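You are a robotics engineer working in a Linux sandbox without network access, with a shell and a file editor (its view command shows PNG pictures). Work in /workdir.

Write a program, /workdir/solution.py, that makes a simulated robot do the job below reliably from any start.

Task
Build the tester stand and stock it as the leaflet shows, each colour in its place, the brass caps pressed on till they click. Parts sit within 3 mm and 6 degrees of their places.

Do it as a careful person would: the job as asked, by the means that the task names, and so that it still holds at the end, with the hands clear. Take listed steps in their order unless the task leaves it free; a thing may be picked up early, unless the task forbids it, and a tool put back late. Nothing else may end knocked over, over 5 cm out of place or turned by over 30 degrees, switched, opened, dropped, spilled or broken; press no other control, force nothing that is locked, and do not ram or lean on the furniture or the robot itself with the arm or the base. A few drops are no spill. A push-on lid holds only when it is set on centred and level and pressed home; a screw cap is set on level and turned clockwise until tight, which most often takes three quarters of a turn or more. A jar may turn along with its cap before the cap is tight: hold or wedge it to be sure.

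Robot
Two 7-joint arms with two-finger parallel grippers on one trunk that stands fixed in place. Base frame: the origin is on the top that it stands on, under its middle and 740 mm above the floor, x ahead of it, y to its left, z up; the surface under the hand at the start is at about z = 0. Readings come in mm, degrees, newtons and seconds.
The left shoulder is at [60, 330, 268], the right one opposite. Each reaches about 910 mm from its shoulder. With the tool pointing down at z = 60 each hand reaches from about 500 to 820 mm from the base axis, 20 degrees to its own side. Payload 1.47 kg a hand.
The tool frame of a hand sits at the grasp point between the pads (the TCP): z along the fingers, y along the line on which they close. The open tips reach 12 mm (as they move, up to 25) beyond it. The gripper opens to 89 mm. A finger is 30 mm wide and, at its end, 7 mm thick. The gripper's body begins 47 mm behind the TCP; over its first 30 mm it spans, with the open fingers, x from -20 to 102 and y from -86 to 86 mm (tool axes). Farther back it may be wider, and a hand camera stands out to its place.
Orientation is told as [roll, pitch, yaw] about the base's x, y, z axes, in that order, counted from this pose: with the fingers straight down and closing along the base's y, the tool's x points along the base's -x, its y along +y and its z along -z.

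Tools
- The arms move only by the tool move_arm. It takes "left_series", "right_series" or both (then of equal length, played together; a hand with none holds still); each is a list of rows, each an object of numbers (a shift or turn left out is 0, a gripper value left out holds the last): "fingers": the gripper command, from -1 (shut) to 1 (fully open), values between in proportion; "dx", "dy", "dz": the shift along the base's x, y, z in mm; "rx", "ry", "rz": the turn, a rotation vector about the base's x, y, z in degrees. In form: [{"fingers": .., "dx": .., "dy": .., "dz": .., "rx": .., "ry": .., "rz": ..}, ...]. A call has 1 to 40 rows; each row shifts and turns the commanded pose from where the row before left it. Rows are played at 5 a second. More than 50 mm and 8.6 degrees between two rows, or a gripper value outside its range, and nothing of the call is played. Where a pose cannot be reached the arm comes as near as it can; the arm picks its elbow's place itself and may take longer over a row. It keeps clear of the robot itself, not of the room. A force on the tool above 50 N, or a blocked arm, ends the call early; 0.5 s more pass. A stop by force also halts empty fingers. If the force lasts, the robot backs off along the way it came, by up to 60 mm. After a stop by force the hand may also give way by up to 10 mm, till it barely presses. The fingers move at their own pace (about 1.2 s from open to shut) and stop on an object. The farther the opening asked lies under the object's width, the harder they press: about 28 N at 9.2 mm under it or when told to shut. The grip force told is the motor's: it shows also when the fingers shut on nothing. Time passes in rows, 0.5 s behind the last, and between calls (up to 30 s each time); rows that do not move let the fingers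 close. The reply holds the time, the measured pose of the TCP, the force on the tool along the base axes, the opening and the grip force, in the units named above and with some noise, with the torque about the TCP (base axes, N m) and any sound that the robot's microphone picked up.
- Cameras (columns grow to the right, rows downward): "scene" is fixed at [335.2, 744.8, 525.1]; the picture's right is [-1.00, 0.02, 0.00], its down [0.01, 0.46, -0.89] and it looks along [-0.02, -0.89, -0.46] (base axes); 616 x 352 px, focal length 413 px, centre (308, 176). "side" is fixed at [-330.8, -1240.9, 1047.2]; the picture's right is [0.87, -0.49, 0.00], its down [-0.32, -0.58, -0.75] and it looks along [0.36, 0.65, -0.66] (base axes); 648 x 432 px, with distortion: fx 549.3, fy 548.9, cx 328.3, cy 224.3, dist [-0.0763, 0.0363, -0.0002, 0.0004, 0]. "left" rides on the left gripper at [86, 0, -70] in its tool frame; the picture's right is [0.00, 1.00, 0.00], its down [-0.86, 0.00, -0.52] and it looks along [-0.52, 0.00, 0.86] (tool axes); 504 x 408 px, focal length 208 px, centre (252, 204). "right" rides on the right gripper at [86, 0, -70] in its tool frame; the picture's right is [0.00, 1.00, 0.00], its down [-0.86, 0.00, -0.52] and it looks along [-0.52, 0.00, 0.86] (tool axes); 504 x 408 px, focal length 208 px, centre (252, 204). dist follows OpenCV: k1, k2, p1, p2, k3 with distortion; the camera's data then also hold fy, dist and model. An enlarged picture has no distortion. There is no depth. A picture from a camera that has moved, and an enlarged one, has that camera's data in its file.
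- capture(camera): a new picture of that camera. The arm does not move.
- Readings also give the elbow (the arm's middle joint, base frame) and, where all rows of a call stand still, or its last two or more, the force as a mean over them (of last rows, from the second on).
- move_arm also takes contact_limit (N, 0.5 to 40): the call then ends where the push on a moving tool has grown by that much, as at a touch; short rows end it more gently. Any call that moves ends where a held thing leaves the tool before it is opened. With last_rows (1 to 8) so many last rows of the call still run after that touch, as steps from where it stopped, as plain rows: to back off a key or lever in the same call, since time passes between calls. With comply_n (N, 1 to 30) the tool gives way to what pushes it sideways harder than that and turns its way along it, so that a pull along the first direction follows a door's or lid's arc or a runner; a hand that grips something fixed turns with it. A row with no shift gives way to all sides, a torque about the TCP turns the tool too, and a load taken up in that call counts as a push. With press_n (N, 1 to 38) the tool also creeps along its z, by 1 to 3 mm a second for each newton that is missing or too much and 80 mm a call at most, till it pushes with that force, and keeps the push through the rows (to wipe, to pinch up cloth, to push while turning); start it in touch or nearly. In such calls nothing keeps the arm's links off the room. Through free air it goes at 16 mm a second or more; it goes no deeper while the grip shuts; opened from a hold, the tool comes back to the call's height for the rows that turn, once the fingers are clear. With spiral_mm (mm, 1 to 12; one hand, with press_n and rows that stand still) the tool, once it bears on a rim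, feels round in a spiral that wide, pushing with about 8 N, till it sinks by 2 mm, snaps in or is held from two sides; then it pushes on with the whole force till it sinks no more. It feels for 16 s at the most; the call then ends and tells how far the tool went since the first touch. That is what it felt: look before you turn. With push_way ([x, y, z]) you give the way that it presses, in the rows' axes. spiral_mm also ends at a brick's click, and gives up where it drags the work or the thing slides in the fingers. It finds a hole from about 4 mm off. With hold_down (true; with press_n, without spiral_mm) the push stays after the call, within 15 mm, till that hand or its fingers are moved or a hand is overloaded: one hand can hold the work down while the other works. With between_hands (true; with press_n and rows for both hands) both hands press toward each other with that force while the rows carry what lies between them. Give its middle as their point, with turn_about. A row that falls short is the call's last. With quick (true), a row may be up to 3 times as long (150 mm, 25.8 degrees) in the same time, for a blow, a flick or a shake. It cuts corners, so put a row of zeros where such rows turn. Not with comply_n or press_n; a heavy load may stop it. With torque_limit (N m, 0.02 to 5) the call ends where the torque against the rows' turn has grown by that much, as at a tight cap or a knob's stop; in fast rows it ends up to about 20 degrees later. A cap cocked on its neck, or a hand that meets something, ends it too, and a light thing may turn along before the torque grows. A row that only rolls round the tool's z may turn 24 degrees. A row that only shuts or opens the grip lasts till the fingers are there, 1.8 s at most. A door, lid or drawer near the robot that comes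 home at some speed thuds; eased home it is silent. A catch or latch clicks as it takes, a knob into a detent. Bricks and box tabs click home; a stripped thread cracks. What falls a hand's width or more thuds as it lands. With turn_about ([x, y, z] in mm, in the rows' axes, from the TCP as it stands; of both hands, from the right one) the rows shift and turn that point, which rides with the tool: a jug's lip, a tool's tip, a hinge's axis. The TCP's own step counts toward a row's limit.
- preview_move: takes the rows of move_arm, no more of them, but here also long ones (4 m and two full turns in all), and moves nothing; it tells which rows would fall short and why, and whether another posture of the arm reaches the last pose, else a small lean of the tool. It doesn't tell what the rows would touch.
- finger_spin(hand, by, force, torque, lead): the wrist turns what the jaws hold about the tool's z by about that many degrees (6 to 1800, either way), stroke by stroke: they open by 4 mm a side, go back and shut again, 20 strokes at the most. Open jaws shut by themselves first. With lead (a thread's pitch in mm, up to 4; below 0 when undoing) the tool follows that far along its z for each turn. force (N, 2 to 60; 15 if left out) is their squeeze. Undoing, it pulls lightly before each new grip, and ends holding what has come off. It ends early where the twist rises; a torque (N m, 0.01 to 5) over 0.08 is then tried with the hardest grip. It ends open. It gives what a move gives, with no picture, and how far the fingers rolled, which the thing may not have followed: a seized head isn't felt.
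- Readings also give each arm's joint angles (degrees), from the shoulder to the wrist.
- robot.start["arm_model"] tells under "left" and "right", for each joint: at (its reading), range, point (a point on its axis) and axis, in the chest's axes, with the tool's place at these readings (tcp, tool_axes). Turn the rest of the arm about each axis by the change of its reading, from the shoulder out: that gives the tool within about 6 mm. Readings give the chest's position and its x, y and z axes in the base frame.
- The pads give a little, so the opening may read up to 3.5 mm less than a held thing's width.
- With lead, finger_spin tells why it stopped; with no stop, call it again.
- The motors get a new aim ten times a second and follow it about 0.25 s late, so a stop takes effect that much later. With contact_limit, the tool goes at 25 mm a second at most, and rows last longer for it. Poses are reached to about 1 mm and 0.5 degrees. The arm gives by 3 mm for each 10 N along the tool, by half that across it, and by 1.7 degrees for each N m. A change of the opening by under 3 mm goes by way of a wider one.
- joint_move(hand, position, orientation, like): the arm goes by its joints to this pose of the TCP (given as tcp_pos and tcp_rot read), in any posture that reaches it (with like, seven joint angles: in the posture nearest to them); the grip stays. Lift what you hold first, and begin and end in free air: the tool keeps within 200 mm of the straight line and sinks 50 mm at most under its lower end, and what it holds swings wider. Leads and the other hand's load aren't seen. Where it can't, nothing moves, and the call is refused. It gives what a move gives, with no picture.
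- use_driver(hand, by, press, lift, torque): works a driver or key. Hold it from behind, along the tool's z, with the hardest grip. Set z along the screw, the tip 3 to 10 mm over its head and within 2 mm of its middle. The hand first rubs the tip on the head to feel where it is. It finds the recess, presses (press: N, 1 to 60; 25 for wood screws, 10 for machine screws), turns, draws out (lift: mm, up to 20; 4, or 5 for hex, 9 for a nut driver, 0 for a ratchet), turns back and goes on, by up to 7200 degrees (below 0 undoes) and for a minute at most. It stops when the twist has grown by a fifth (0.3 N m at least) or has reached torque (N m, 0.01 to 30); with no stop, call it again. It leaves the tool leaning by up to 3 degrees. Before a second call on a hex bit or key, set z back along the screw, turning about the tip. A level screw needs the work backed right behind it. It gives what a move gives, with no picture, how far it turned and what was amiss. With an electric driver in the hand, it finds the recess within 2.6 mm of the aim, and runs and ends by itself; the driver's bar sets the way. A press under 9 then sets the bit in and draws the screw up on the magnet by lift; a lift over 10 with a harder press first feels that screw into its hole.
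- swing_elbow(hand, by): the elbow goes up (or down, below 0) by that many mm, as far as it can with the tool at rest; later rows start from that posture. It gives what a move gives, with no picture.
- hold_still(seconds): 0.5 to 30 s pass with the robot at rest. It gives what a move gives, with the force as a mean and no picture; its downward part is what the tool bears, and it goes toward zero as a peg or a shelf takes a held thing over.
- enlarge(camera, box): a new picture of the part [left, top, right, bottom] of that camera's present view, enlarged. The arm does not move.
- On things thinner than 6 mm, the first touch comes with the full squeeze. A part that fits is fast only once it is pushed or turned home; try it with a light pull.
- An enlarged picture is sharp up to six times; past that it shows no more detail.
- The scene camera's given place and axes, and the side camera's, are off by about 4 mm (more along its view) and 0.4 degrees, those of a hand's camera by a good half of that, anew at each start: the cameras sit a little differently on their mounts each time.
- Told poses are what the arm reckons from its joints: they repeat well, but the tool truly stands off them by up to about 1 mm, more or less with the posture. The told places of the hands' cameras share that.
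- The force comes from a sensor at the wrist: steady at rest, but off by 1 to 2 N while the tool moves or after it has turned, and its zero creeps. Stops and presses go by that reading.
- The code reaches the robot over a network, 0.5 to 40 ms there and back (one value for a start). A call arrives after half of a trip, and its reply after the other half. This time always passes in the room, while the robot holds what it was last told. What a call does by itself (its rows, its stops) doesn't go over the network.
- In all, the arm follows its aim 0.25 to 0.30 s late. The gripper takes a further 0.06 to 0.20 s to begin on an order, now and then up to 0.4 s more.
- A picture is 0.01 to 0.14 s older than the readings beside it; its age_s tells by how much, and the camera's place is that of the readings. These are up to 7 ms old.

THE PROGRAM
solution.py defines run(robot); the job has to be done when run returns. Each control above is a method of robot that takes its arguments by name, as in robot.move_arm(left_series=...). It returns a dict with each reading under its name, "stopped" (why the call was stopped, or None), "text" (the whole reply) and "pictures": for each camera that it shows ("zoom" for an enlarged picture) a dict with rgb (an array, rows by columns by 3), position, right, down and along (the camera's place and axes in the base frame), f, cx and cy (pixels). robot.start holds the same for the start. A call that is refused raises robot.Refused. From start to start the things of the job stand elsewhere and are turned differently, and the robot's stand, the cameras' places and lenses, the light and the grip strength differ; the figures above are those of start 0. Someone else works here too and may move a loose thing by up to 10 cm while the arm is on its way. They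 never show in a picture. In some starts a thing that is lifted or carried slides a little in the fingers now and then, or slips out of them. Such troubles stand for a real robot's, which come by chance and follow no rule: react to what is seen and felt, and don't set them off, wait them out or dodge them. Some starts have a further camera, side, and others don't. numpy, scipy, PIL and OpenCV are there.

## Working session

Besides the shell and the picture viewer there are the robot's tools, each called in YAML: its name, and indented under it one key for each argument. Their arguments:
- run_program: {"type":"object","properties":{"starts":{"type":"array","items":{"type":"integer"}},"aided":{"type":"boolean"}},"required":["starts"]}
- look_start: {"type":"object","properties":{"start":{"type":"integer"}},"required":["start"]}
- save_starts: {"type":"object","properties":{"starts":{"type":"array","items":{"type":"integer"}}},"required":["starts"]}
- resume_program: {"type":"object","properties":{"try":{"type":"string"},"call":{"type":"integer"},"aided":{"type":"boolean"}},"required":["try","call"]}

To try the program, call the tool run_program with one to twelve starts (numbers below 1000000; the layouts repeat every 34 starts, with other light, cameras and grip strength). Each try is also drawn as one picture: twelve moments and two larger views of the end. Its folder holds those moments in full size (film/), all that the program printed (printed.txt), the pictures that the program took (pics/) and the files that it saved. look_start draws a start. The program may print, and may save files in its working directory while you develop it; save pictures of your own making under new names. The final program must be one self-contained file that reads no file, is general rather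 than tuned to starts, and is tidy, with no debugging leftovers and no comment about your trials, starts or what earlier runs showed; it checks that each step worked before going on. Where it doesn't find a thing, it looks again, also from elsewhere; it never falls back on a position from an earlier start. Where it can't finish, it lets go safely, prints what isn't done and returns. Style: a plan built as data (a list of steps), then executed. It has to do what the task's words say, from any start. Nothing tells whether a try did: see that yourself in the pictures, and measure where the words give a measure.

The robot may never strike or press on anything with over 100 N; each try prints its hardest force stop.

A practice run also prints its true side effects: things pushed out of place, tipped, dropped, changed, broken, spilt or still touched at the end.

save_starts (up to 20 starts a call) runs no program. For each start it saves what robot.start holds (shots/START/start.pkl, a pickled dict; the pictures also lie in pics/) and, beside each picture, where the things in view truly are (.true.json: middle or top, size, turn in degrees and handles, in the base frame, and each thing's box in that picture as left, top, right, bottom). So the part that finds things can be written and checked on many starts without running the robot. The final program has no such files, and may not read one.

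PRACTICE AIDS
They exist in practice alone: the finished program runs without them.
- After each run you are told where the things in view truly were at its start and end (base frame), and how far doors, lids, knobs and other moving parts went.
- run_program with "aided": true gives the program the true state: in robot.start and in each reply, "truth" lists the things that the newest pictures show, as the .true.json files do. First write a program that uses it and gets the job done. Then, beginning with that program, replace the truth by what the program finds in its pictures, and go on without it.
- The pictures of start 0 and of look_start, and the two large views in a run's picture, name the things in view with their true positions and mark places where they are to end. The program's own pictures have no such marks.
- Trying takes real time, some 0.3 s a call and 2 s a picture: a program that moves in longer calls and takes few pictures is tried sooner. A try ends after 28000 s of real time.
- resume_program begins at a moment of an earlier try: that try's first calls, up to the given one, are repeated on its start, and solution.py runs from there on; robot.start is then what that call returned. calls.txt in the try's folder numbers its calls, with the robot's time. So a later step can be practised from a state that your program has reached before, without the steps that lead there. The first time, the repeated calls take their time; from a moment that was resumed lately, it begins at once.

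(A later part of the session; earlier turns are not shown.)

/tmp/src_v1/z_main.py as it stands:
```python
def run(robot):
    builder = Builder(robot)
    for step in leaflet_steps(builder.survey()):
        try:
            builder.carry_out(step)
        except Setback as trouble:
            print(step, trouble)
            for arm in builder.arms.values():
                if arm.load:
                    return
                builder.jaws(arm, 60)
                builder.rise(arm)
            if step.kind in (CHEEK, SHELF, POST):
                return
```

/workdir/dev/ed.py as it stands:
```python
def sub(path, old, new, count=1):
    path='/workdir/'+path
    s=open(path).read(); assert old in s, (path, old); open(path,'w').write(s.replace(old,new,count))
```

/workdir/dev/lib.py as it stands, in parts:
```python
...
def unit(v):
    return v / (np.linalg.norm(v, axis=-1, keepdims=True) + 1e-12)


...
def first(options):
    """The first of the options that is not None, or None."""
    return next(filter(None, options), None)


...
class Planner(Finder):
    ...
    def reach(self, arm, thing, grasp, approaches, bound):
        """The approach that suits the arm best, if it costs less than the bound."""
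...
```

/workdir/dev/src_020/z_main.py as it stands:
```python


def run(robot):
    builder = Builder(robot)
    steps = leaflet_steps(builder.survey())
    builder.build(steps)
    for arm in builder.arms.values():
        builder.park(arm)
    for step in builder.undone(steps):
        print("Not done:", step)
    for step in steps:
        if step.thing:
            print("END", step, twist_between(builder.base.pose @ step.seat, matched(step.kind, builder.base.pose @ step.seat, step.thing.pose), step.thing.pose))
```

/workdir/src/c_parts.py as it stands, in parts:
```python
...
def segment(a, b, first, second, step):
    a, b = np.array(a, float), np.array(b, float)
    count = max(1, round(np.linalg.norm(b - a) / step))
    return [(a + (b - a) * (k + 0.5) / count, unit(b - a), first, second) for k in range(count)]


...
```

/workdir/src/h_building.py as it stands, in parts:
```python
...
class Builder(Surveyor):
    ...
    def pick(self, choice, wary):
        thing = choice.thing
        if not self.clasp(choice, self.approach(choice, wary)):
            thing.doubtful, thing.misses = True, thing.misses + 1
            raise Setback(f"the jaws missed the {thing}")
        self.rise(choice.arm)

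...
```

```bash
cd /workdir && cat src/h_building.py src/z_main.py
```

```text
# ---------------------------------------------------------------- the plan


class Step:
    """One part goes `depth` deep into its seat on the base.

    It rests on the parts of the steps in `bearers`; those of the steps in `lids` shut its way in.
    """

    def __init__(self, kind, colour, seat, depth, bearers=(), click=False):
        self.kind, self.colour, self.seat, self.depth = kind, colour, seat, depth
        self.bearers, self.click, self.lids = bearers, click, ()
        self.socket = self.thing = None
        self.clicked, self.tries, self.setbacks = False, 0, 0

    def __str__(self):
        return f"{Thing(self.kind, self.colour)} at {self.seat[0, 3]:+.0f} mm"


def leaflet_steps(colours):
    """The leaflet's steps in their order, for these colours of the columns."""
    columns = list(zip(colours, COLUMNS))
    cheeks = [Step(CHEEK, None, shift(x, 26, 10) @ turn(z=90), 16) for x in (-132, 132)]
    shelf = Step(SHELF, None, shift(0, 26, 70), 20, cheeks)
    bottles = [Step(BOTTLE, colour, shift(x, 26, 75), 15, [shelf]) for colour, x in columns]
    jars = [Step(JAR, colour, shift(x, -32, 10), 16) for colour, x in columns]
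    plates = [Step(PLATE, colour, shift(x, -72, 10), 16) for colour, x in columns]
    posts = [Step(POST, None, shift(x, 70, 10), 16) for x in (-110, 110)]
    sign = Step(SIGN, None, shift(0, 70, 166), 66, posts)
    caps = sign.lids = [Step(CAP, None, shift(z=212) @ post.seat, 10, [post], click=True) for post in posts]
    return [*cheeks, shelf, *bottles, *jars, *plates, *posts, sign, *caps]


# ---------------------------------------------------------------- keeping track of the table


class Surveyor(Planner):
    """Knows the things of the job and where their seats are."""

    def __init__(self, robot):
        super().__init__(robot)
        self.base, self.leaflet, self.rack, self.board = (Thing(kind) for kind in (BASE, LEAFLET, RACK, BOARD))
        layout = leaflet_steps(COLOURS)
        self.seats = [Socket(step.kind, self.base, step.seat) for step in layout]
        self.sockets = [Socket(kind, self.rack, T) for kind, T, _ in RACK_PLACES] + self.seats
        self.parts = sorted((Thing(step.kind, step.colour) for step in layout),
                            key=lambda part: all(part.kind is not kind for kind, *_ in RACK_PLACES))
        self.things = [self.base, self.leaflet, self.rack, self.board, *self.parts]
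        self.locked, self.movable = [], self.parts

    def missing(self):
        return [thing for thing in self.things if thing.pose is None]

    def find(self, things, views):
        """Searches the views for those of the things that have no pose."""
        for thing in things:
            if thing.pose is None and thing not in self.locked:
                fit = self.search(thing, views)
                if fit and convincing(fit) and fit.count > len(thing.kind.edges) / 8:
                    self.settle(thing, fit.pose)
                    self.track(thing, views)

    def refresh(self, views):
        """Searches the views for what is lost, and for what is not at its place any more."""
        if views:
            self.find(self.things, views)
            gone = []
            for thing in self.resting(*self.locked):
                if (thing.pose is not None and refuted(self.still_fit(thing, self.sights(thing, views)))
                        and not self.track(thing, views)):
                    self.settle(thing, None)
                    gone.append(thing)
            self.find(gone, views)

    def examine(self, thing):
        """Looks at a part closely from all round, to be sure how it lies."""
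        views = self.look_round(thing.middle(), max(90, thing.kind.radius + 30))
        if views:
            poses = [fit.pose for fit in (self.near_fit(thing, views), self.search(thing, views)) if fit]
            fit = max((self.tried(thing, views, T @ way) for T in poses for way in (np.eye(4), thing.kind.flip)), key=merit)
            self.settle(thing, fit.pose if plausible(fit) else None)
            if thing.pose is not None:
                self.track(thing, views)
            self.refresh(views)
        thing.doubtful = thing.pose is None

    def survey(self):
        """Finds everything on the table, and gives the steps that the leaflet shows."""
        flat, views, colours = [self.base, self.rack, self.board], [], None
        self.keep_out = fences(680, -520, 520) + [UNSEEN]
        for again in range(3):
            views += self.sweep(UNSEEN_TOP + 30, bool(again))
            for arm in self.arms.values():
                arm.cast = colour_cast([arm.wide["rgb"]] + [view.rgb for view in views if view.arm is arm])
            for count in (1, 4):
                self.find(self.things[:count], views)
                self.calibrate(flat, views)
            self.find(self.parts, views)
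            colours = self.leaflet.pose is not None and self.read_leaflet(self.leaflet, views)
            if colours and not self.missing():
                break
        if not colours or self.base.pose is None:
            raise Setback("the base is not found" if colours else "the leaflet cannot be read")
        sides = [thing.middle()[1] for thing in self.resting()]
        self.keep_out = fences(self.leaflet.pose[0, 3] + 238, min(sides) - 120, max(sides) + 120)
        for arm in reversed(self.arms.values()):
            views += self.circle(arm, min(
                (thing for thing in flat if thing.pose is not None),
                key=lambda t: abs(np.linalg.norm(t.middle() - SHOULDER[arm.hand]) - 450) - 130 * (t is self.base)).middle())
        self.calibrate(flat, views)
        for thing in self.resting():
            thing.doubtful = not thing.upright()
        steps = leaflet_steps(colours)
        for step, socket in zip(steps, self.seats):
            step.socket = socket
        return steps

    def seat(self, step):
        """Where the part has to end, given how the base and the bearers really stand."""
        T = step.socket.pose()
        if len(step.bearers) == 1:
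            bearer, = step.bearers
            drawn = bearer.socket.pose()
            return matched(bearer.kind, bearer.thing.pose, drawn) @ inverse(drawn) @ T
        if step.bearers:
            left, right = (apply(b.thing.pose, UP * b.kind.corners[:, 2].max()) for b in step.bearers)
            return pose([*(left + right)[:2] / 2, T[2, 3]]) @ turn(z=heading(right - left))
        return T

    def suited(self, step):
        return [thing for thing in self.parts if (thing.kind, thing.colour) == (step.kind, step.colour)]

    def undone(self, steps):
        """Notes which part sits in each seat, and gives the steps that are still to do."""
        for step in steps:
            step.thing = next((thing for thing in self.suited(step) if thing.socket is step.socket), None)
            step.clicked &= step.thing is not None
        done = [step for step in steps if step.thing and step.click == step.clicked]
        self.locked = [fast.thing for step in done for fast in ([step] if step.click else step.bearers)]
        self.movable = [thing for thing in self.parts if thing not in [step.thing for step in done]]
        return [step for step in steps if step not in done]


# ---------------------------------------------------------------- building

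WIGGLES = (1.0, 1.7, 2.5, 3.3)
PECKS = sorted(lattice(span(1.8, 0.9), span(0.7, 0.7), [0]), key=lambda spot: np.linalg.norm(spot * [1, 1.5, 0]))[1:]
TRIES = 10


class Builder(Surveyor):
    """Carries out the steps."""

    def approach(self, choice, wary):
        """Brings the hand down to a thing and gives its pose; if wary, checks its neighbours too."""
        thing, arm, grasp = choice.thing, choice.arm, choice.grasp
        self.park(self.other(arm))
        self.hover(arm, choice.pick.part @ inverse(grasp.hold), choice.pick.joints)
        wide = [self.look(arm)] if wary else []
        for other in self.resting(thing) if wary else ():
            near = not other.socket and min(solid_distance(solid, thing.middle()) for solid in other.solids()) < 160
            if near and refuted(self.still_fit(other, self.sights(other, wide))) and not self.track(other, wide):
                raise Setback(f"the {other} is not where it was")
        views = []
        for height in (22, 0):
            views.append(self.look(arm, thing.corners()))
            if not self.follow(thing, views):
                self.settle(thing, None)
                raise Setback(f"the {thing} is not where it was")
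            part = matched(thing.kind, thing.pose, choice.pick.part)
            if misfit(thing.kind, part, choice.pick.part) > 12:
                raise Setback(f"the {thing} has moved")
            tool = part @ inverse(grasp.hold)
            if not height and lies_flat(thing.kind, part):
                self.grope(arm, tool, grasp)
            else:
                self.glide(arm, shift(z=height) @ tool, 30 if height else 3,
                           width=grasp.opening, contact_limit=8 if height else 5)
            if arm.tool[2, 3] > tool[2, 3] + height + 3:
                thing.doubtful, thing.misses = True, thing.misses + 1
                raise Setback(f"something is in the way of the {thing}")
        return part

    def pick(self, choice, wary):
        thing = choice.thing
        if not self.clasp(choice, self.approach(choice, wary)):
            thing.doubtful, thing.misses = True, thing.misses + 1
            raise Setback(f"the jaws missed the {thing}")
        self.rise(choice.arm)

    def drag(self, choice):
        """Presses lightly on a thing and draws it along."""
        thing, arm = choice.thing, choice.arm
        thing.doubtful, thing.misses = True, 0
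        self.approach(choice, False)
        self.lower(arm, 8)
        way = choice.place.part @ inverse(choice.pick.part)
        self.play(arm, np.outer([0] * 3 + [0.05] * 20, [*way[:3, 3], 0, 0, 0]), press_n=3, push_way=[0, 0, -1])
        self.ease(arm)
        self.rise(arm)
        self.jaws(arm, OPEN)
        self.settle(thing, way @ thing.pose)

    def grope(self, arm, tool, grasp):
        """Feels for the floor beside a flat part, and lifts the tips so that they just clear it as they shut."""
        if self.glide(arm, shift(z=7) @ tool, 4, contact_limit=5):
            self.lower(arm, 14)
            self.glide(arm, shift(z=0.4 + tip_reach(grasp.width) - tip_reach(grasp.opening)) @ arm.tool)

    def clasp(self, choice, part):
        """Shuts the jaws on the thing, which has the pose `part`; tells whether they hold it."""
        thing, arm, grasp = choice.thing, choice.arm, choice.grasp
        self.jaws(arm, 0)
        if max(grasp.width - 3.8, 1.5) < arm.width < grasp.width + 2:
            offset = twist_between(arm.tool, arm.tool @ grasp.hold, part)
            arm.load, arm.gripped, thing.socket, thing.lost_at = thing, arm.width, None, None
            arm.hold = twisted(np.eye(4), offset * [1, 0, 1, 0, 1, 0])[0] @ grasp.hold
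        return bool(arm.load)

    def hand_over(self, give, take):
        """Passes the load from the hand of the first move to that of the take."""
        thing, giver, taker = give.thing, give.arm, take.arm
        self.travel(giver, give.place.joints)
        self.travel(taker, take.pick.joints)
        if not self.track_load(giver, [self.look(giver), self.look(giver, thing.corners())]):
            raise Setback(f"the {thing} is not seen in the fingers")
        part = matched(thing.kind, thing.pose, take.pick.part)
        tool = part @ inverse(take.grasp.hold)
        self.glide(taker, tool @ shift(z=-STANDOFF), width=take.grasp.opening)
        if self.glide(taker, tool, 5, contact_limit=4):
            giver.load = None
            giver.load = None if self.clasp(take, part) else thing
        free = taker if giver.load else giver
        self.jaws(free, free.width + RELEASE_GAP + 1)
        self.glide(free, free.aim @ shift(z=-STANDOFF), 8)
        self.park(free)
        if giver.load:
            raise Setback(f"the {taker.hand} hand does not get hold of the {thing}")

    def glance(self, arm, step):
        """A wide and a close view of the load and its seat."""
        near = np.vstack([arm.load.corners(), apply(self.seat(step), step.kind.corners)])
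        return [self.look(arm), self.look(arm, near)]

    def take_aim(self, arm, step, views):
        """Sees where the seat is; gives the tool's goal."""
        if not self.track(self.base, views[-2:]):
            raise Setback("the base is not where it was")
        for bearer in (under.thing for under in step.bearers):
            fit = self.fit(bearer, self.sights(bearer, views), bearer.pose, SWAYED, bearer.pose)
            if fit.edges > 0.4:
                bearer.pose = fit.pose
            elif fit.edges < 0.3 and refuted(fit):
                raise Setback(f"the {bearer} is not where it was")
        return matched(step.kind, self.seat(step), arm.load.pose) @ inverse(arm.hold)

    def line_up(self, arm, step, slid):
        """Brings the load, which may have slid, to just above its seat; tells whether the way was free."""
        views = self.glance(arm, step)
        if slid and not self.track_load(arm, views):
            raise Setback(f"the {arm.load} is not seen in the fingers")
        if not self.glide(arm, shift(z=step.depth + 5) @ self.take_aim(arm, step, views), contact_limit=5):
            return False
        tool = self.take_aim(arm, step, views + self.glance(arm, step))
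        for _ in range(3):
            if misfit(step.kind, shift(z=arm.tool[2, 3] - tool[2, 3]) @ tool @ arm.hold, arm.load.pose) < 0.6:
                break
            self.glide(arm, shift(z=step.depth + 4) @ tool @ inverse(arm.tool) @ arm.aim, contact_limit=5)
        return True

    def lower(self, arm, distance):
        """Lets the tool down slowly, till it has gone that far or touches something."""
        rows = int(np.ceil(distance))
        for done in range(0, rows, 40):
            if self.climb(arm, [-distance / rows] * min(rows - done, 40), contact_limit=3)["stopped"]:
                return

    def sink(self, arm, step):
        """Lowers the load into its seat and tells whether it is home.

        Where it catches it is wiggled; over bearers, which would sway along, it is set on anew.
        """
        def proud():
            return arm.load.pose[2, 3] - self.seat(step)[2, 3]

        aim = arm.aim
        self.lower(arm, proud() + 1)
        remedies, before = list(PECKS if step.bearers else WIGGLES), step.depth - 2
        while proud() > 2.5 and (remedies or proud() < before - 2) and not (step.click and self.clicked):
            sinking, before = proud() < before - 2, proud()
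            if sinking:
                self.push(arm, 6, int(3 + min(proud(), 30) / 3))
            elif step.bearers:
                spot = apply(aim, remedies.pop(0)) - arm.aim[:3, 3]
                self.play(arm, np.c_[[2.5 * UP, spot * [1, 1, 0]], np.zeros((2, 3))])
                self.lower(arm, proud() + 1)
            else:
                self.wiggle(arm, remedies.pop(0))
        for force in (8, 13, 18) if step.click else (8,):
            if -3 < proud() < step.depth - 4 and (force == 8 or not self.clicked):
                self.push(arm, force, 4)
        self.ease(arm)
        return self.clicked if step.click else abs(proud()) < 2.5

    def release(self, arm):
        arm.load = None
        self.jaws(arm, arm.width + RELEASE_GAP + 1)
        self.rise(arm)

    def put(self, arm, step, reach):
        """Carries the load to the step's seat, puts it in and lets go."""
        thing, taken, self.clicked = arm.load, arm.hold, False
        self.hover(arm, reach.part @ inverse(arm.hold), reach.joints)
        for slid in (True, True, False, True):
            if not slid:
                arm.hold, thing.pose = taken, arm.tool @ taken
            if self.line_up(arm, step, slid) and self.sink(arm, step) or step.click and self.clicked:
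                thing.pose, thing.socket, step.clicked = step.socket.pose(), step.socket, step.click
                return self.release(arm)
            self.track_load(arm, [self.look(arm), self.look(arm, thing.corners())])
            tool = matched(step.kind, self.seat(step), thing.pose) @ inverse(arm.hold)
            if arm.tool[2, 3] < tool[2, 3] + step.depth - 3:
                self.glide(arm, pose([*arm.tool[:2, 3], tool[2, 3] + step.depth + 3], tool[:3, :3]), 3, contact_limit=8)
            self.rise(arm)
        thing.doubtful = True
        raise Setback(f"the {thing} does not go in")

    def confirm(self, arm, thing, step):
        """Checks by sight that the part stays in its seat, and right down in it."""
        views = [self.look(arm), self.look(arm, thing.corners())]
        self.track(self.base, views)
        if step.clicked:
            return
        sights = self.sights(thing, views)
        fit = likeliest([self.still_fit(thing, sights), self.fit(thing, sights, shift(z=8) @ thing.pose, PROUD)], 0.15)
        if plausible(fit):
            self.settle(thing, fit.pose)
        elif not self.track(thing, views):
            self.settle(thing, None)
        if thing.socket is not step.socket:
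            thing.doubtful = True
            raise Setback(f"the {thing} is not seen in its seat")

    def set_down(self, arm, reach):
        """Carries the load to a clear spot, lowers it till it rests there and lets go."""
        thing = arm.load
        self.hover(arm, reach.part @ inverse(arm.hold), reach.joints)
        self.track_load(arm, [self.look(arm), self.look(arm, thing.corners())])
        tool = matched(thing.kind, reach.part, thing.pose) @ inverse(arm.hold)
        if self.glide(arm, shift(z=8) @ tool, contact_limit=4):
            self.lower(arm, 10)
        self.release(arm)
        if not self.track(thing, [self.look(arm), self.look(arm, thing.corners())]):
            self.settle(thing, None)
            raise Setback(f"the {thing} does not stay where it was put")

    def carry_out(self, step):
        """Puts a part into the step's seat, or makes a move that has to come before that."""
        loose = [thing for thing in self.suited(step) if thing in self.movable and thing.pose is not None]
        for thing in loose:
            if thing.doubtful:
                self.examine(thing)
        loose = [thing for thing in loose if thing.pose is not None]
        if not step.click and any(thing.socket is step.socket for thing in loose):
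            return
        if not loose or self.base.pose is None:
            raise Setback("the part or the base is not found")
        if any(lid.clicked for lid in step.lids):
            raise Setback("the way into the seat is shut")
        seat, self.whim = self.seat(step), max(step.setbacks - 1, 0)
        nudge = first(self.nudge(thing) for thing in loose if thing.misses > 2)
        if nudge:
            return self.drag(nudge)
        choices = [self.choose(thing, [thing.pose], [seat], grasps(thing.kind.grips)) for thing in loose]
        direct = min(filter(None, choices), key=lambda choice: choice.cost, default=None)
        moves = [direct] if direct else first(self.relay(thing, seat) for thing in loose)
        if not moves:
            return self.make_way(step, seat, loose)
        self.pick(moves[0], wary=not step.setbacks)
        if not direct:
            self.hand_over(*moves)
        self.put(moves[-1].arm, step, moves[-1].place)
        self.confirm(moves[-1].arm, moves[-1].thing, step)

    def make_way(self, step, seat, loose):
        """Lays one of the step's parts better, or clears another part away, or drags the first free."""
        movable = [thing for thing in self.movable if thing.pose is not None]
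        choice = (first(self.detour(thing, seat) for thing in loose)
                  or first(self.clearing(thing, seat, movable) for thing in loose))
        if choice:
            self.pick(choice, wary=not step.setbacks)
            return self.set_down(choice.arm, choice.place)
        nudge = first(self.nudge(thing) for thing in loose if not self.usable(thing))
        if nudge:
            return self.drag(nudge)
        for thing in loose:
            thing.doubtful = True
        raise Setback("there is no way to take the part")

    def unload(self, arm):
        """Puts the load down at a clear spot, if the arm reaches one."""
        thing, grasp = arm.load, Grasp(0, arm.gripped, arm.gripped + RELEASE_GAP, arm.hold)
        self.rise(arm)
        self.park(self.other(arm))
        for lift, rest, spot in itertools.product((0, 5, 15), thing.kind.rests, self.clear_spots(thing)):
            goals = [shift(z=lift) @ T for goal in self.poses_at(thing, spot, rest) for T in alike(thing.kind, goal)]
            reach = self.reach(arm, thing, grasp, self.approaches(thing, grasp, goals, grasp.opening), 10)
            if reach:
                return self.set_down(arm, reach)

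    def let_go(self, arm):
        """Frees the hand and lifts it; a load is first put down, at worst right where it is."""
        if arm.load:
            with contextlib.suppress(Setback):
                self.unload(arm)
        if arm.load:
            arm.load.doubtful = True
            self.glide(arm, shift(z=-arm.load.corners()[:, 2].min() - 3) @ arm.aim, contact_limit=4)
        if arm.load or arm.squeeze > 2:
            self.release(arm)
        self.rise(arm)

    def recover(self, step):
        """Frees the hands and finds out how things stand after a setback in this step, if any."""
        for arm in self.arms.values():
            if arm.load or np.abs(arm.joints - PARKED).max() > 12:
                self.let_go(arm)
                self.jaws(arm, OPEN)
                self.refresh([self.look(arm)])
        for thing in self.missing():
            if thing.pose is None and thing.lost_at is not None:
                place, thing.lost_at = thing.lost_at * [1, 1, 0], None
                self.refresh(self.look_round(place))
        stuck = step and step.setbacks % 3 == 0
        if stuck or self.missing():
            views = self.sweep(CRUISE, True)
            for thing in self.suited(step) if stuck and views else ():
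                if thing.doubtful and thing.pose is not None and not thing.socket:
                    self.settle(thing, None)
            self.refresh(views)

    def build(self, steps):
        """Does the steps in their order, till a last look all round shows that they hold."""
        upset, reviewed, last = False, False, None
        for _ in range(4 * len(steps)):
            step = None
            try:
                if upset:
                    upset = False
                    self.recover(last)
                undone = self.undone(steps)
                due = [step for step in undone if step.kind is undone[0].kind and step.tries < TRIES]
                if due:
                    step, reviewed = min(due, key=lambda step: step.setbacks // 3), False
                    step.tries += 1
                    self.carry_out(step)
                elif undone or reviewed:
                    return
                else:
                    reviewed = True
                    self.refresh(self.look_round(self.base.middle(), 170))
            except Setback as trouble:
                print(f"{step or 'looking round'}: {trouble}")
                upset, last = True, step
                if step:
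                    step.setbacks += 1

    def withdraw(self):
        """Leaves both hands empty and clear of the work."""
        for arm in self.arms.values():
            for action in (self.let_go, self.park):
                with contextlib.suppress(Setback):
                    action(arm)


def run(robot):
    builder = Builder(robot)
    try:
        steps = builder.survey()
    except Setback as trouble:
        builder.withdraw()
        print("Nothing is done:", trouble)
        return
    builder.build(steps)
    builder.withdraw()
    undone = builder.undone(steps)
    print("Not done: " + "; ".join(map(str, undone)) if undone else "The stand is built and stocked.")
```

```bash
cd /workdir && cat dev/ed.py dev/dbg.py dev/drop.py && grep -n "first" src/*.py | grep -v '"""' 
```

```text
def sub(path, old, new, count=1):
    path='/workdir/'+path
    s=open(path).read(); assert old in s, (path, old); open(path,'w').write(s.replace(old,new,count))

# ---- development logging
import pickle as _pickle, time as _time, traceback as _tb, builtins as _b
np.set_printoptions(suppress=True, precision=1, linewidth=200)
class _D: log=None; t=0; looks=[]; calls=0; cap=1000; hook=None; b=None; truth=None
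class _Cap(Exception): pass
def _log(*a):
    if _D.log is None: _D.log=open('log.txt','w')
    _b.print('%4d %4.0f'%(_D.calls,_D.t),*a,file=_D.log,flush=True)
def print(*a):
    _log('##',*a); _b.print(_D.calls,*a)
def _wrap(cls,name,after=None,before=None):
    old=getattr(cls,name)
    def new(self,*a,**k):
        c=before(self,*a,**k) if before else None
        r=old(self,*a,**k)
        if after: after(self,r,c,*a,**k)
        return r
    setattr(cls,name,new)
class _Robot:
    def __init__(s,r): s.r=r; s.start=r.start; s.Refused=r.Refused
    def __getattr__(s,n):
        f=getattr(s.r,n)
        def g(**k):
            _D.calls+=1
            if _D.calls>_D.cap or _time.process_time()>2500: raise _Cap()
            try: r=f(**k)
            except s.Refused as e: _log('REFUSED',n,str(e)[:200]); raise
            _D.t=r.get('t',_D.t); _D.truth=r.get('truth')
            tx=r.get('text','')
            for l in tx.split('\n'):
                if any(w in l for w in('sound','heard','click','thud','went since')): _log('   TEXT',l[:200])
            return r
        return g
def _state(m): return [(t.kind.name,t.colour,t.pose,m.sockets.index(t.socket) if t.socket else None) for t in m.things]
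def _look(m,v,c,arm,*a,**k):
    v.n=_D.calls; _D.b=m
    _D.looks.append(dict(n=_D.calls,truth=_D.truth,hand=arm.hand,tool=arm.tool,mount=arm.mount,cast=arm.cast,f=v.f,centre=v.centre,width=arm.width,joints={h:x.joints for h,x in m.arms.items()},other=m.other(arm).balls(),load=m.things.index(arm.load) if arm.load else None,things=_state(m)))
_wrap(Finder,'look',_look)
_names={id(v):k for k,v in dict(FLAT=FLAT,LOOSE=LOOSE,STANDING=STANDING,STILL=STILL,FIRM=FIRM,SWAYED=SWAYED,PROUD=PROUD,GRIPPED=GRIPPED,SLID=SLID,SLIPPED=SLIPPED).items()}
def _fit(m,f,c,thing,sights,expected,sigma,frame=None):
    fr=central(thing.kind,expected[None])[0] if frame is None else frame
    if len(sights)<5: _log('  fit',thing,[s.view.n for s in sights],'%d/%d n%d'%(100*f.edges,100*f.paint,f.count),_names.get(id(sigma),''),twist_between(fr,expected,f.pose),'' if plausible(f) else 'BAD')
_wrap(Finder,'fit',_fit)
_wrap(Finder,"search",lambda m,f,c,thing,views,*a,**k:_log('  search',thing,f and ('%d/%d n%d'%(100*f.edges,100*f.paint,f.count),apply(f.pose,thing.kind.middle).round().tolist(),round(angle(f.pose[:3,2],UP))),'' if convincing(f) else 'BAD'))
_wrap(Finder,'calibrate',lambda m,r,c,th,views:_log('  mounts',len(views),*[twist_between(np.eye(4),np.eye(4),a.mount).round(2).tolist() for a in m.arms.values()]))
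def _play(m,r,c,arm,steps,width=None,**o):
    _log('  play',arm.hand[0],len(steps),np.sum(steps,0),'w%.1f'%arm.width,'F',arm.force,'err',np.r_[arm.tool[:3,3]-arm.aim[:3,3],rotvec(arm.tool@inverse(arm.aim))],'moved',arm.tool[:3,3]-c[:3,3],r['stopped'] or '')
_wrap(Mover,'play',_play,lambda m,arm,*a,**k:arm.tool)
_wrap(Mover,'swing',lambda m,r,c,arm,j,*a:_log('  swing',arm.hand[0],arm.joints.round().astype(int).tolist(),arm.tool[:3,3].round(),'dq %.0f'%np.abs(arm.joints-j).max()))
def _pick(m,ch,*a,**k):
    th=ch.thing
    _log('PICK',th,th.middle().round(),'tilt %d'%angle(th.pose[:3,2],UP),ch.arm.hand,'%.1f'%ch.cost,'w%g'%ch.grasp.width,'lean %d'%round(np.degrees(np.arctan2(ch.grasp.hold[0,2],-ch.grasp.hold[2,2]))),'to',apply(ch.place.part,th.kind.middle).round(),'tilt %d'%angle(ch.place.part[:3,2],UP))
_wrap(Builder,'pick',None,_pick)
_wrap(Builder,'sink',lambda m,r,c,arm,step:_log('SINK',step,r,'proud %.1f'%(arm.load.pose[2,3]-m.seat(step)[2,3]),'calls',_D.calls-c,'at',twist_between(step.socket.pose(),matched(step.kind,step.socket.pose(),arm.load.pose),arm.load.pose)),lambda *a:_D.calls)
_wrap(Builder,'examine',lambda m,r,c,th:_log('EXAMINED',th,th.pose is not None and (th.middle().round().tolist(),round(angle(th.pose[:3,2],UP)))))
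_wrap(Builder,'survey',lambda m,r,c:_log('SURVEYED',[str(t) for t in m.missing()],'pinned',sum(bool(t.socket) for t in m.parts),'base',m.base.middle(),'%.1f'%heading(m.base.pose[:3,0])))
_run=run
def run(robot):
    t=_time.time()
    try: _run(_Robot(robot))
    except _Cap: print('CAPPED')
    except Exception: _log(_tb.format_exc()); _b.print(_tb.format_exc()[-300:])
    _log('END real %.0f cpu %.0f'%(_time.time()-t,_time.process_time()))
    _pickle.dump(_D.looks,open('looks.pkl','wb'))
_wrap(Builder,'drag',None,lambda m,ch:_log('DRAG',ch.thing,ch.thing.middle().round(),'%.1f'%ch.cost,(ch.place.part[:3,3]-ch.pick.part[:3,3]).round()))


# ---- development: forced drops
_D.cap=1350; _D.plan=None; _D.pending=None; _D.seen={}
def _release(m,arm):
    _log('DROP',arm.load,arm.load.middle().round())
    m.jaws(arm,arm.width+9); m.jaws(arm,0)
def _after_pick(m,r,c,ch,*a,**k):
    if _D.plan is None:
        _D.rng=g=np.random.default_rng(int(abs(m.base.middle()[:2].round(-1)@[1000,1]))+SALT)
        _D.plan=[(KINDS[i],g.integers(COUNT[KINDS[i]])) for i in g.choice(len(KINDS),NDROP,replace=False,p=np.array(WEIGHT)/sum(WEIGHT))]
    kind=ch.thing.kind; n=_D.seen[kind]=_D.seen.get(kind,-1)+1
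    if (kind,n) in _D.plan:
        if _D.rng.random()<0.45: _release(m,ch.arm)
        _D.pending=_D.rng.uniform(0.15,0.9)
_wrap(Builder,'pick',_after_pick)
def _before_swing(m,arm,joints,*a):
    if _D.pending and arm.load:
        u,_D.pending=_D.pending,None
        m.swing(arm,arm.joints+(joints-arm.joints)*u); _release(m,arm)
_wrap(Mover,'swing',None,_before_swing)
_wrap(Builder,'hand_over',lambda m,r,c,a,b:_log('HANDED',a.thing),lambda m,a,b:_log('HANDOVER',a.thing,'%.1f %.1f'%(a.place.cost,b.pick.cost),'then w%g'%b.grasp.width))
KINDS=[CHEEK,SHELF,BOTTLE,JAR,PLATE,POST,SIGN,CAP]; COUNT={CHEEK:2,SHELF:1,BOTTLE:4,JAR:4,PLATE:4,POST:2,SIGN:1,CAP:2}
SALT=0; NDROP=4; WEIGHT=[1,1,1,1,1.3,1.2,1.6,1.6]
src/a_geom.py:85:def first(options):
src/b_arm.py:122:    first = unit(sixth[:, :, 1] - share[:, None] * along)
src/b_arm.py:128:        across = cosine[:, None] * first + swivel * sine[:, None] * np.cross(along, first)
src/c_parts.py:7:def segment(a, b, first, second, step):
src/c_parts.py:10:    return [(a + (b - a) * (k + 0.5) / count, unit(b - a), first, second) for k in range(count)]
src/d_vision.py:220:    first = axes[:, :, 0] * (not kind.round)
src/d_vision.py:222:                       first * reach[0] * 0.7 if len(kind.turns) == 1 else first * first[:, :1] * reach[0] * 0.5])
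src/g_grasping.py:166:        return first(itertools.islice(meetings, 8))
src/h_building.py:371:        nudge = first(self.nudge(thing) for thing in loose if thing.misses > 2)
src/h_building.py:376:        moves = [direct] if direct else first(self.relay(thing, seat) for thing in loose)
src/h_building.py:388:        choice = (first(self.detour(thing, seat) for thing in loose)
src/h_building.py:389:                  or first(self.clearing(thing, seat, movable) for thing in loose))
src/h_building.py:393:        nudge = first(self.nudge(thing) for thing in loose if not self.usable(thing))
```

View /workdir/runs/030_start37/film.png

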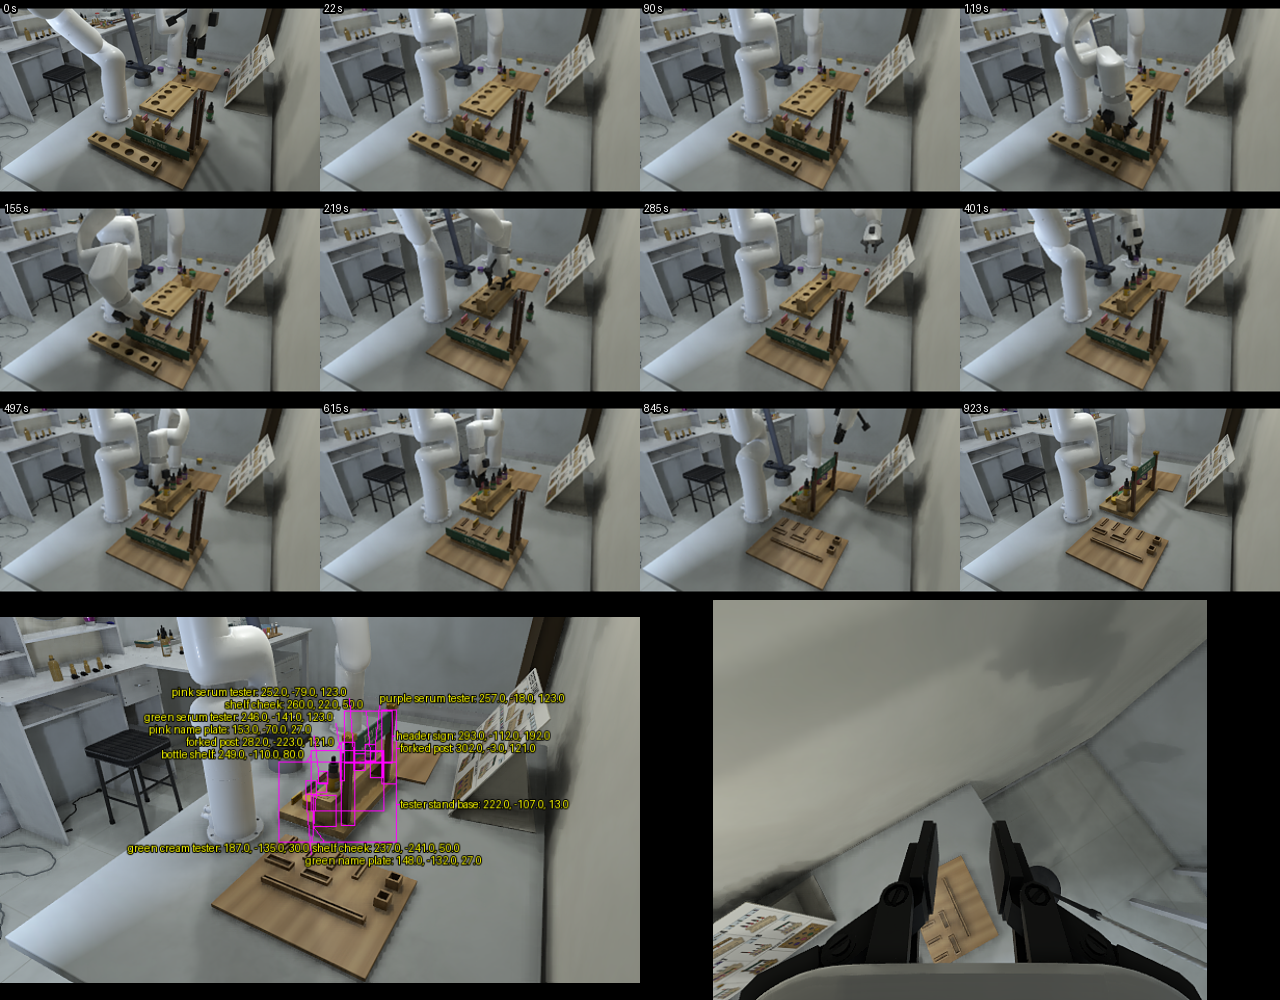

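```bash
cd /workdir/dev && python3 - <<'E'
from ed import sub
sub('src/b_arm.py','first = unit(sixth','normal = unit(sixth')
sub('src/b_arm.py','cosine[:, None] * first + swivel * sine[:, None] * np.cross(along, first)','cosine[:, None] * normal + swivel * sine[:, None] * np.cross(along, normal)')
sub('src/c_parts.py','def segment(a, b, first, second, step):','def segment(a, b, one_face, other_face, step):')
sub('src/c_parts.py','unit(b - a), first, second)','unit(b - a), one_face, other_face)')
sub('src/d_vision.py','''    first = axes[:, :, 0] * (not kind.round)''','''    length = axes[:, :, 0] * (not kind.round)''')
sub('src/d_vision.py','first * reach[0] * 0.7 if len(kind.turns) == 1 else first * first[:, :1] * reach[0] * 0.5])','length * reach[0] * (0.7 if len(kind.turns) == 1 else 0.5 * length[:, :1])])')
sub('src/h_building.py','"""Passes the load from the hand of the first move to that of the take."""','"""Passes the load from the hand of the move `give` to that of the move `take`."""')
sub('src/h_building.py','''    def pick(self, choice, wary):
''','''    def pick(self, choice, wary):
        """Takes a thing and lifts it clear."""
''')
E
cd /workdir && ./build.sh dev/dbg.py && cd dev && (nohup python3 t19.py 025_start19 025_start11 > /tmp/t19.out 2>&1 &)
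```

```text
(no output)
```

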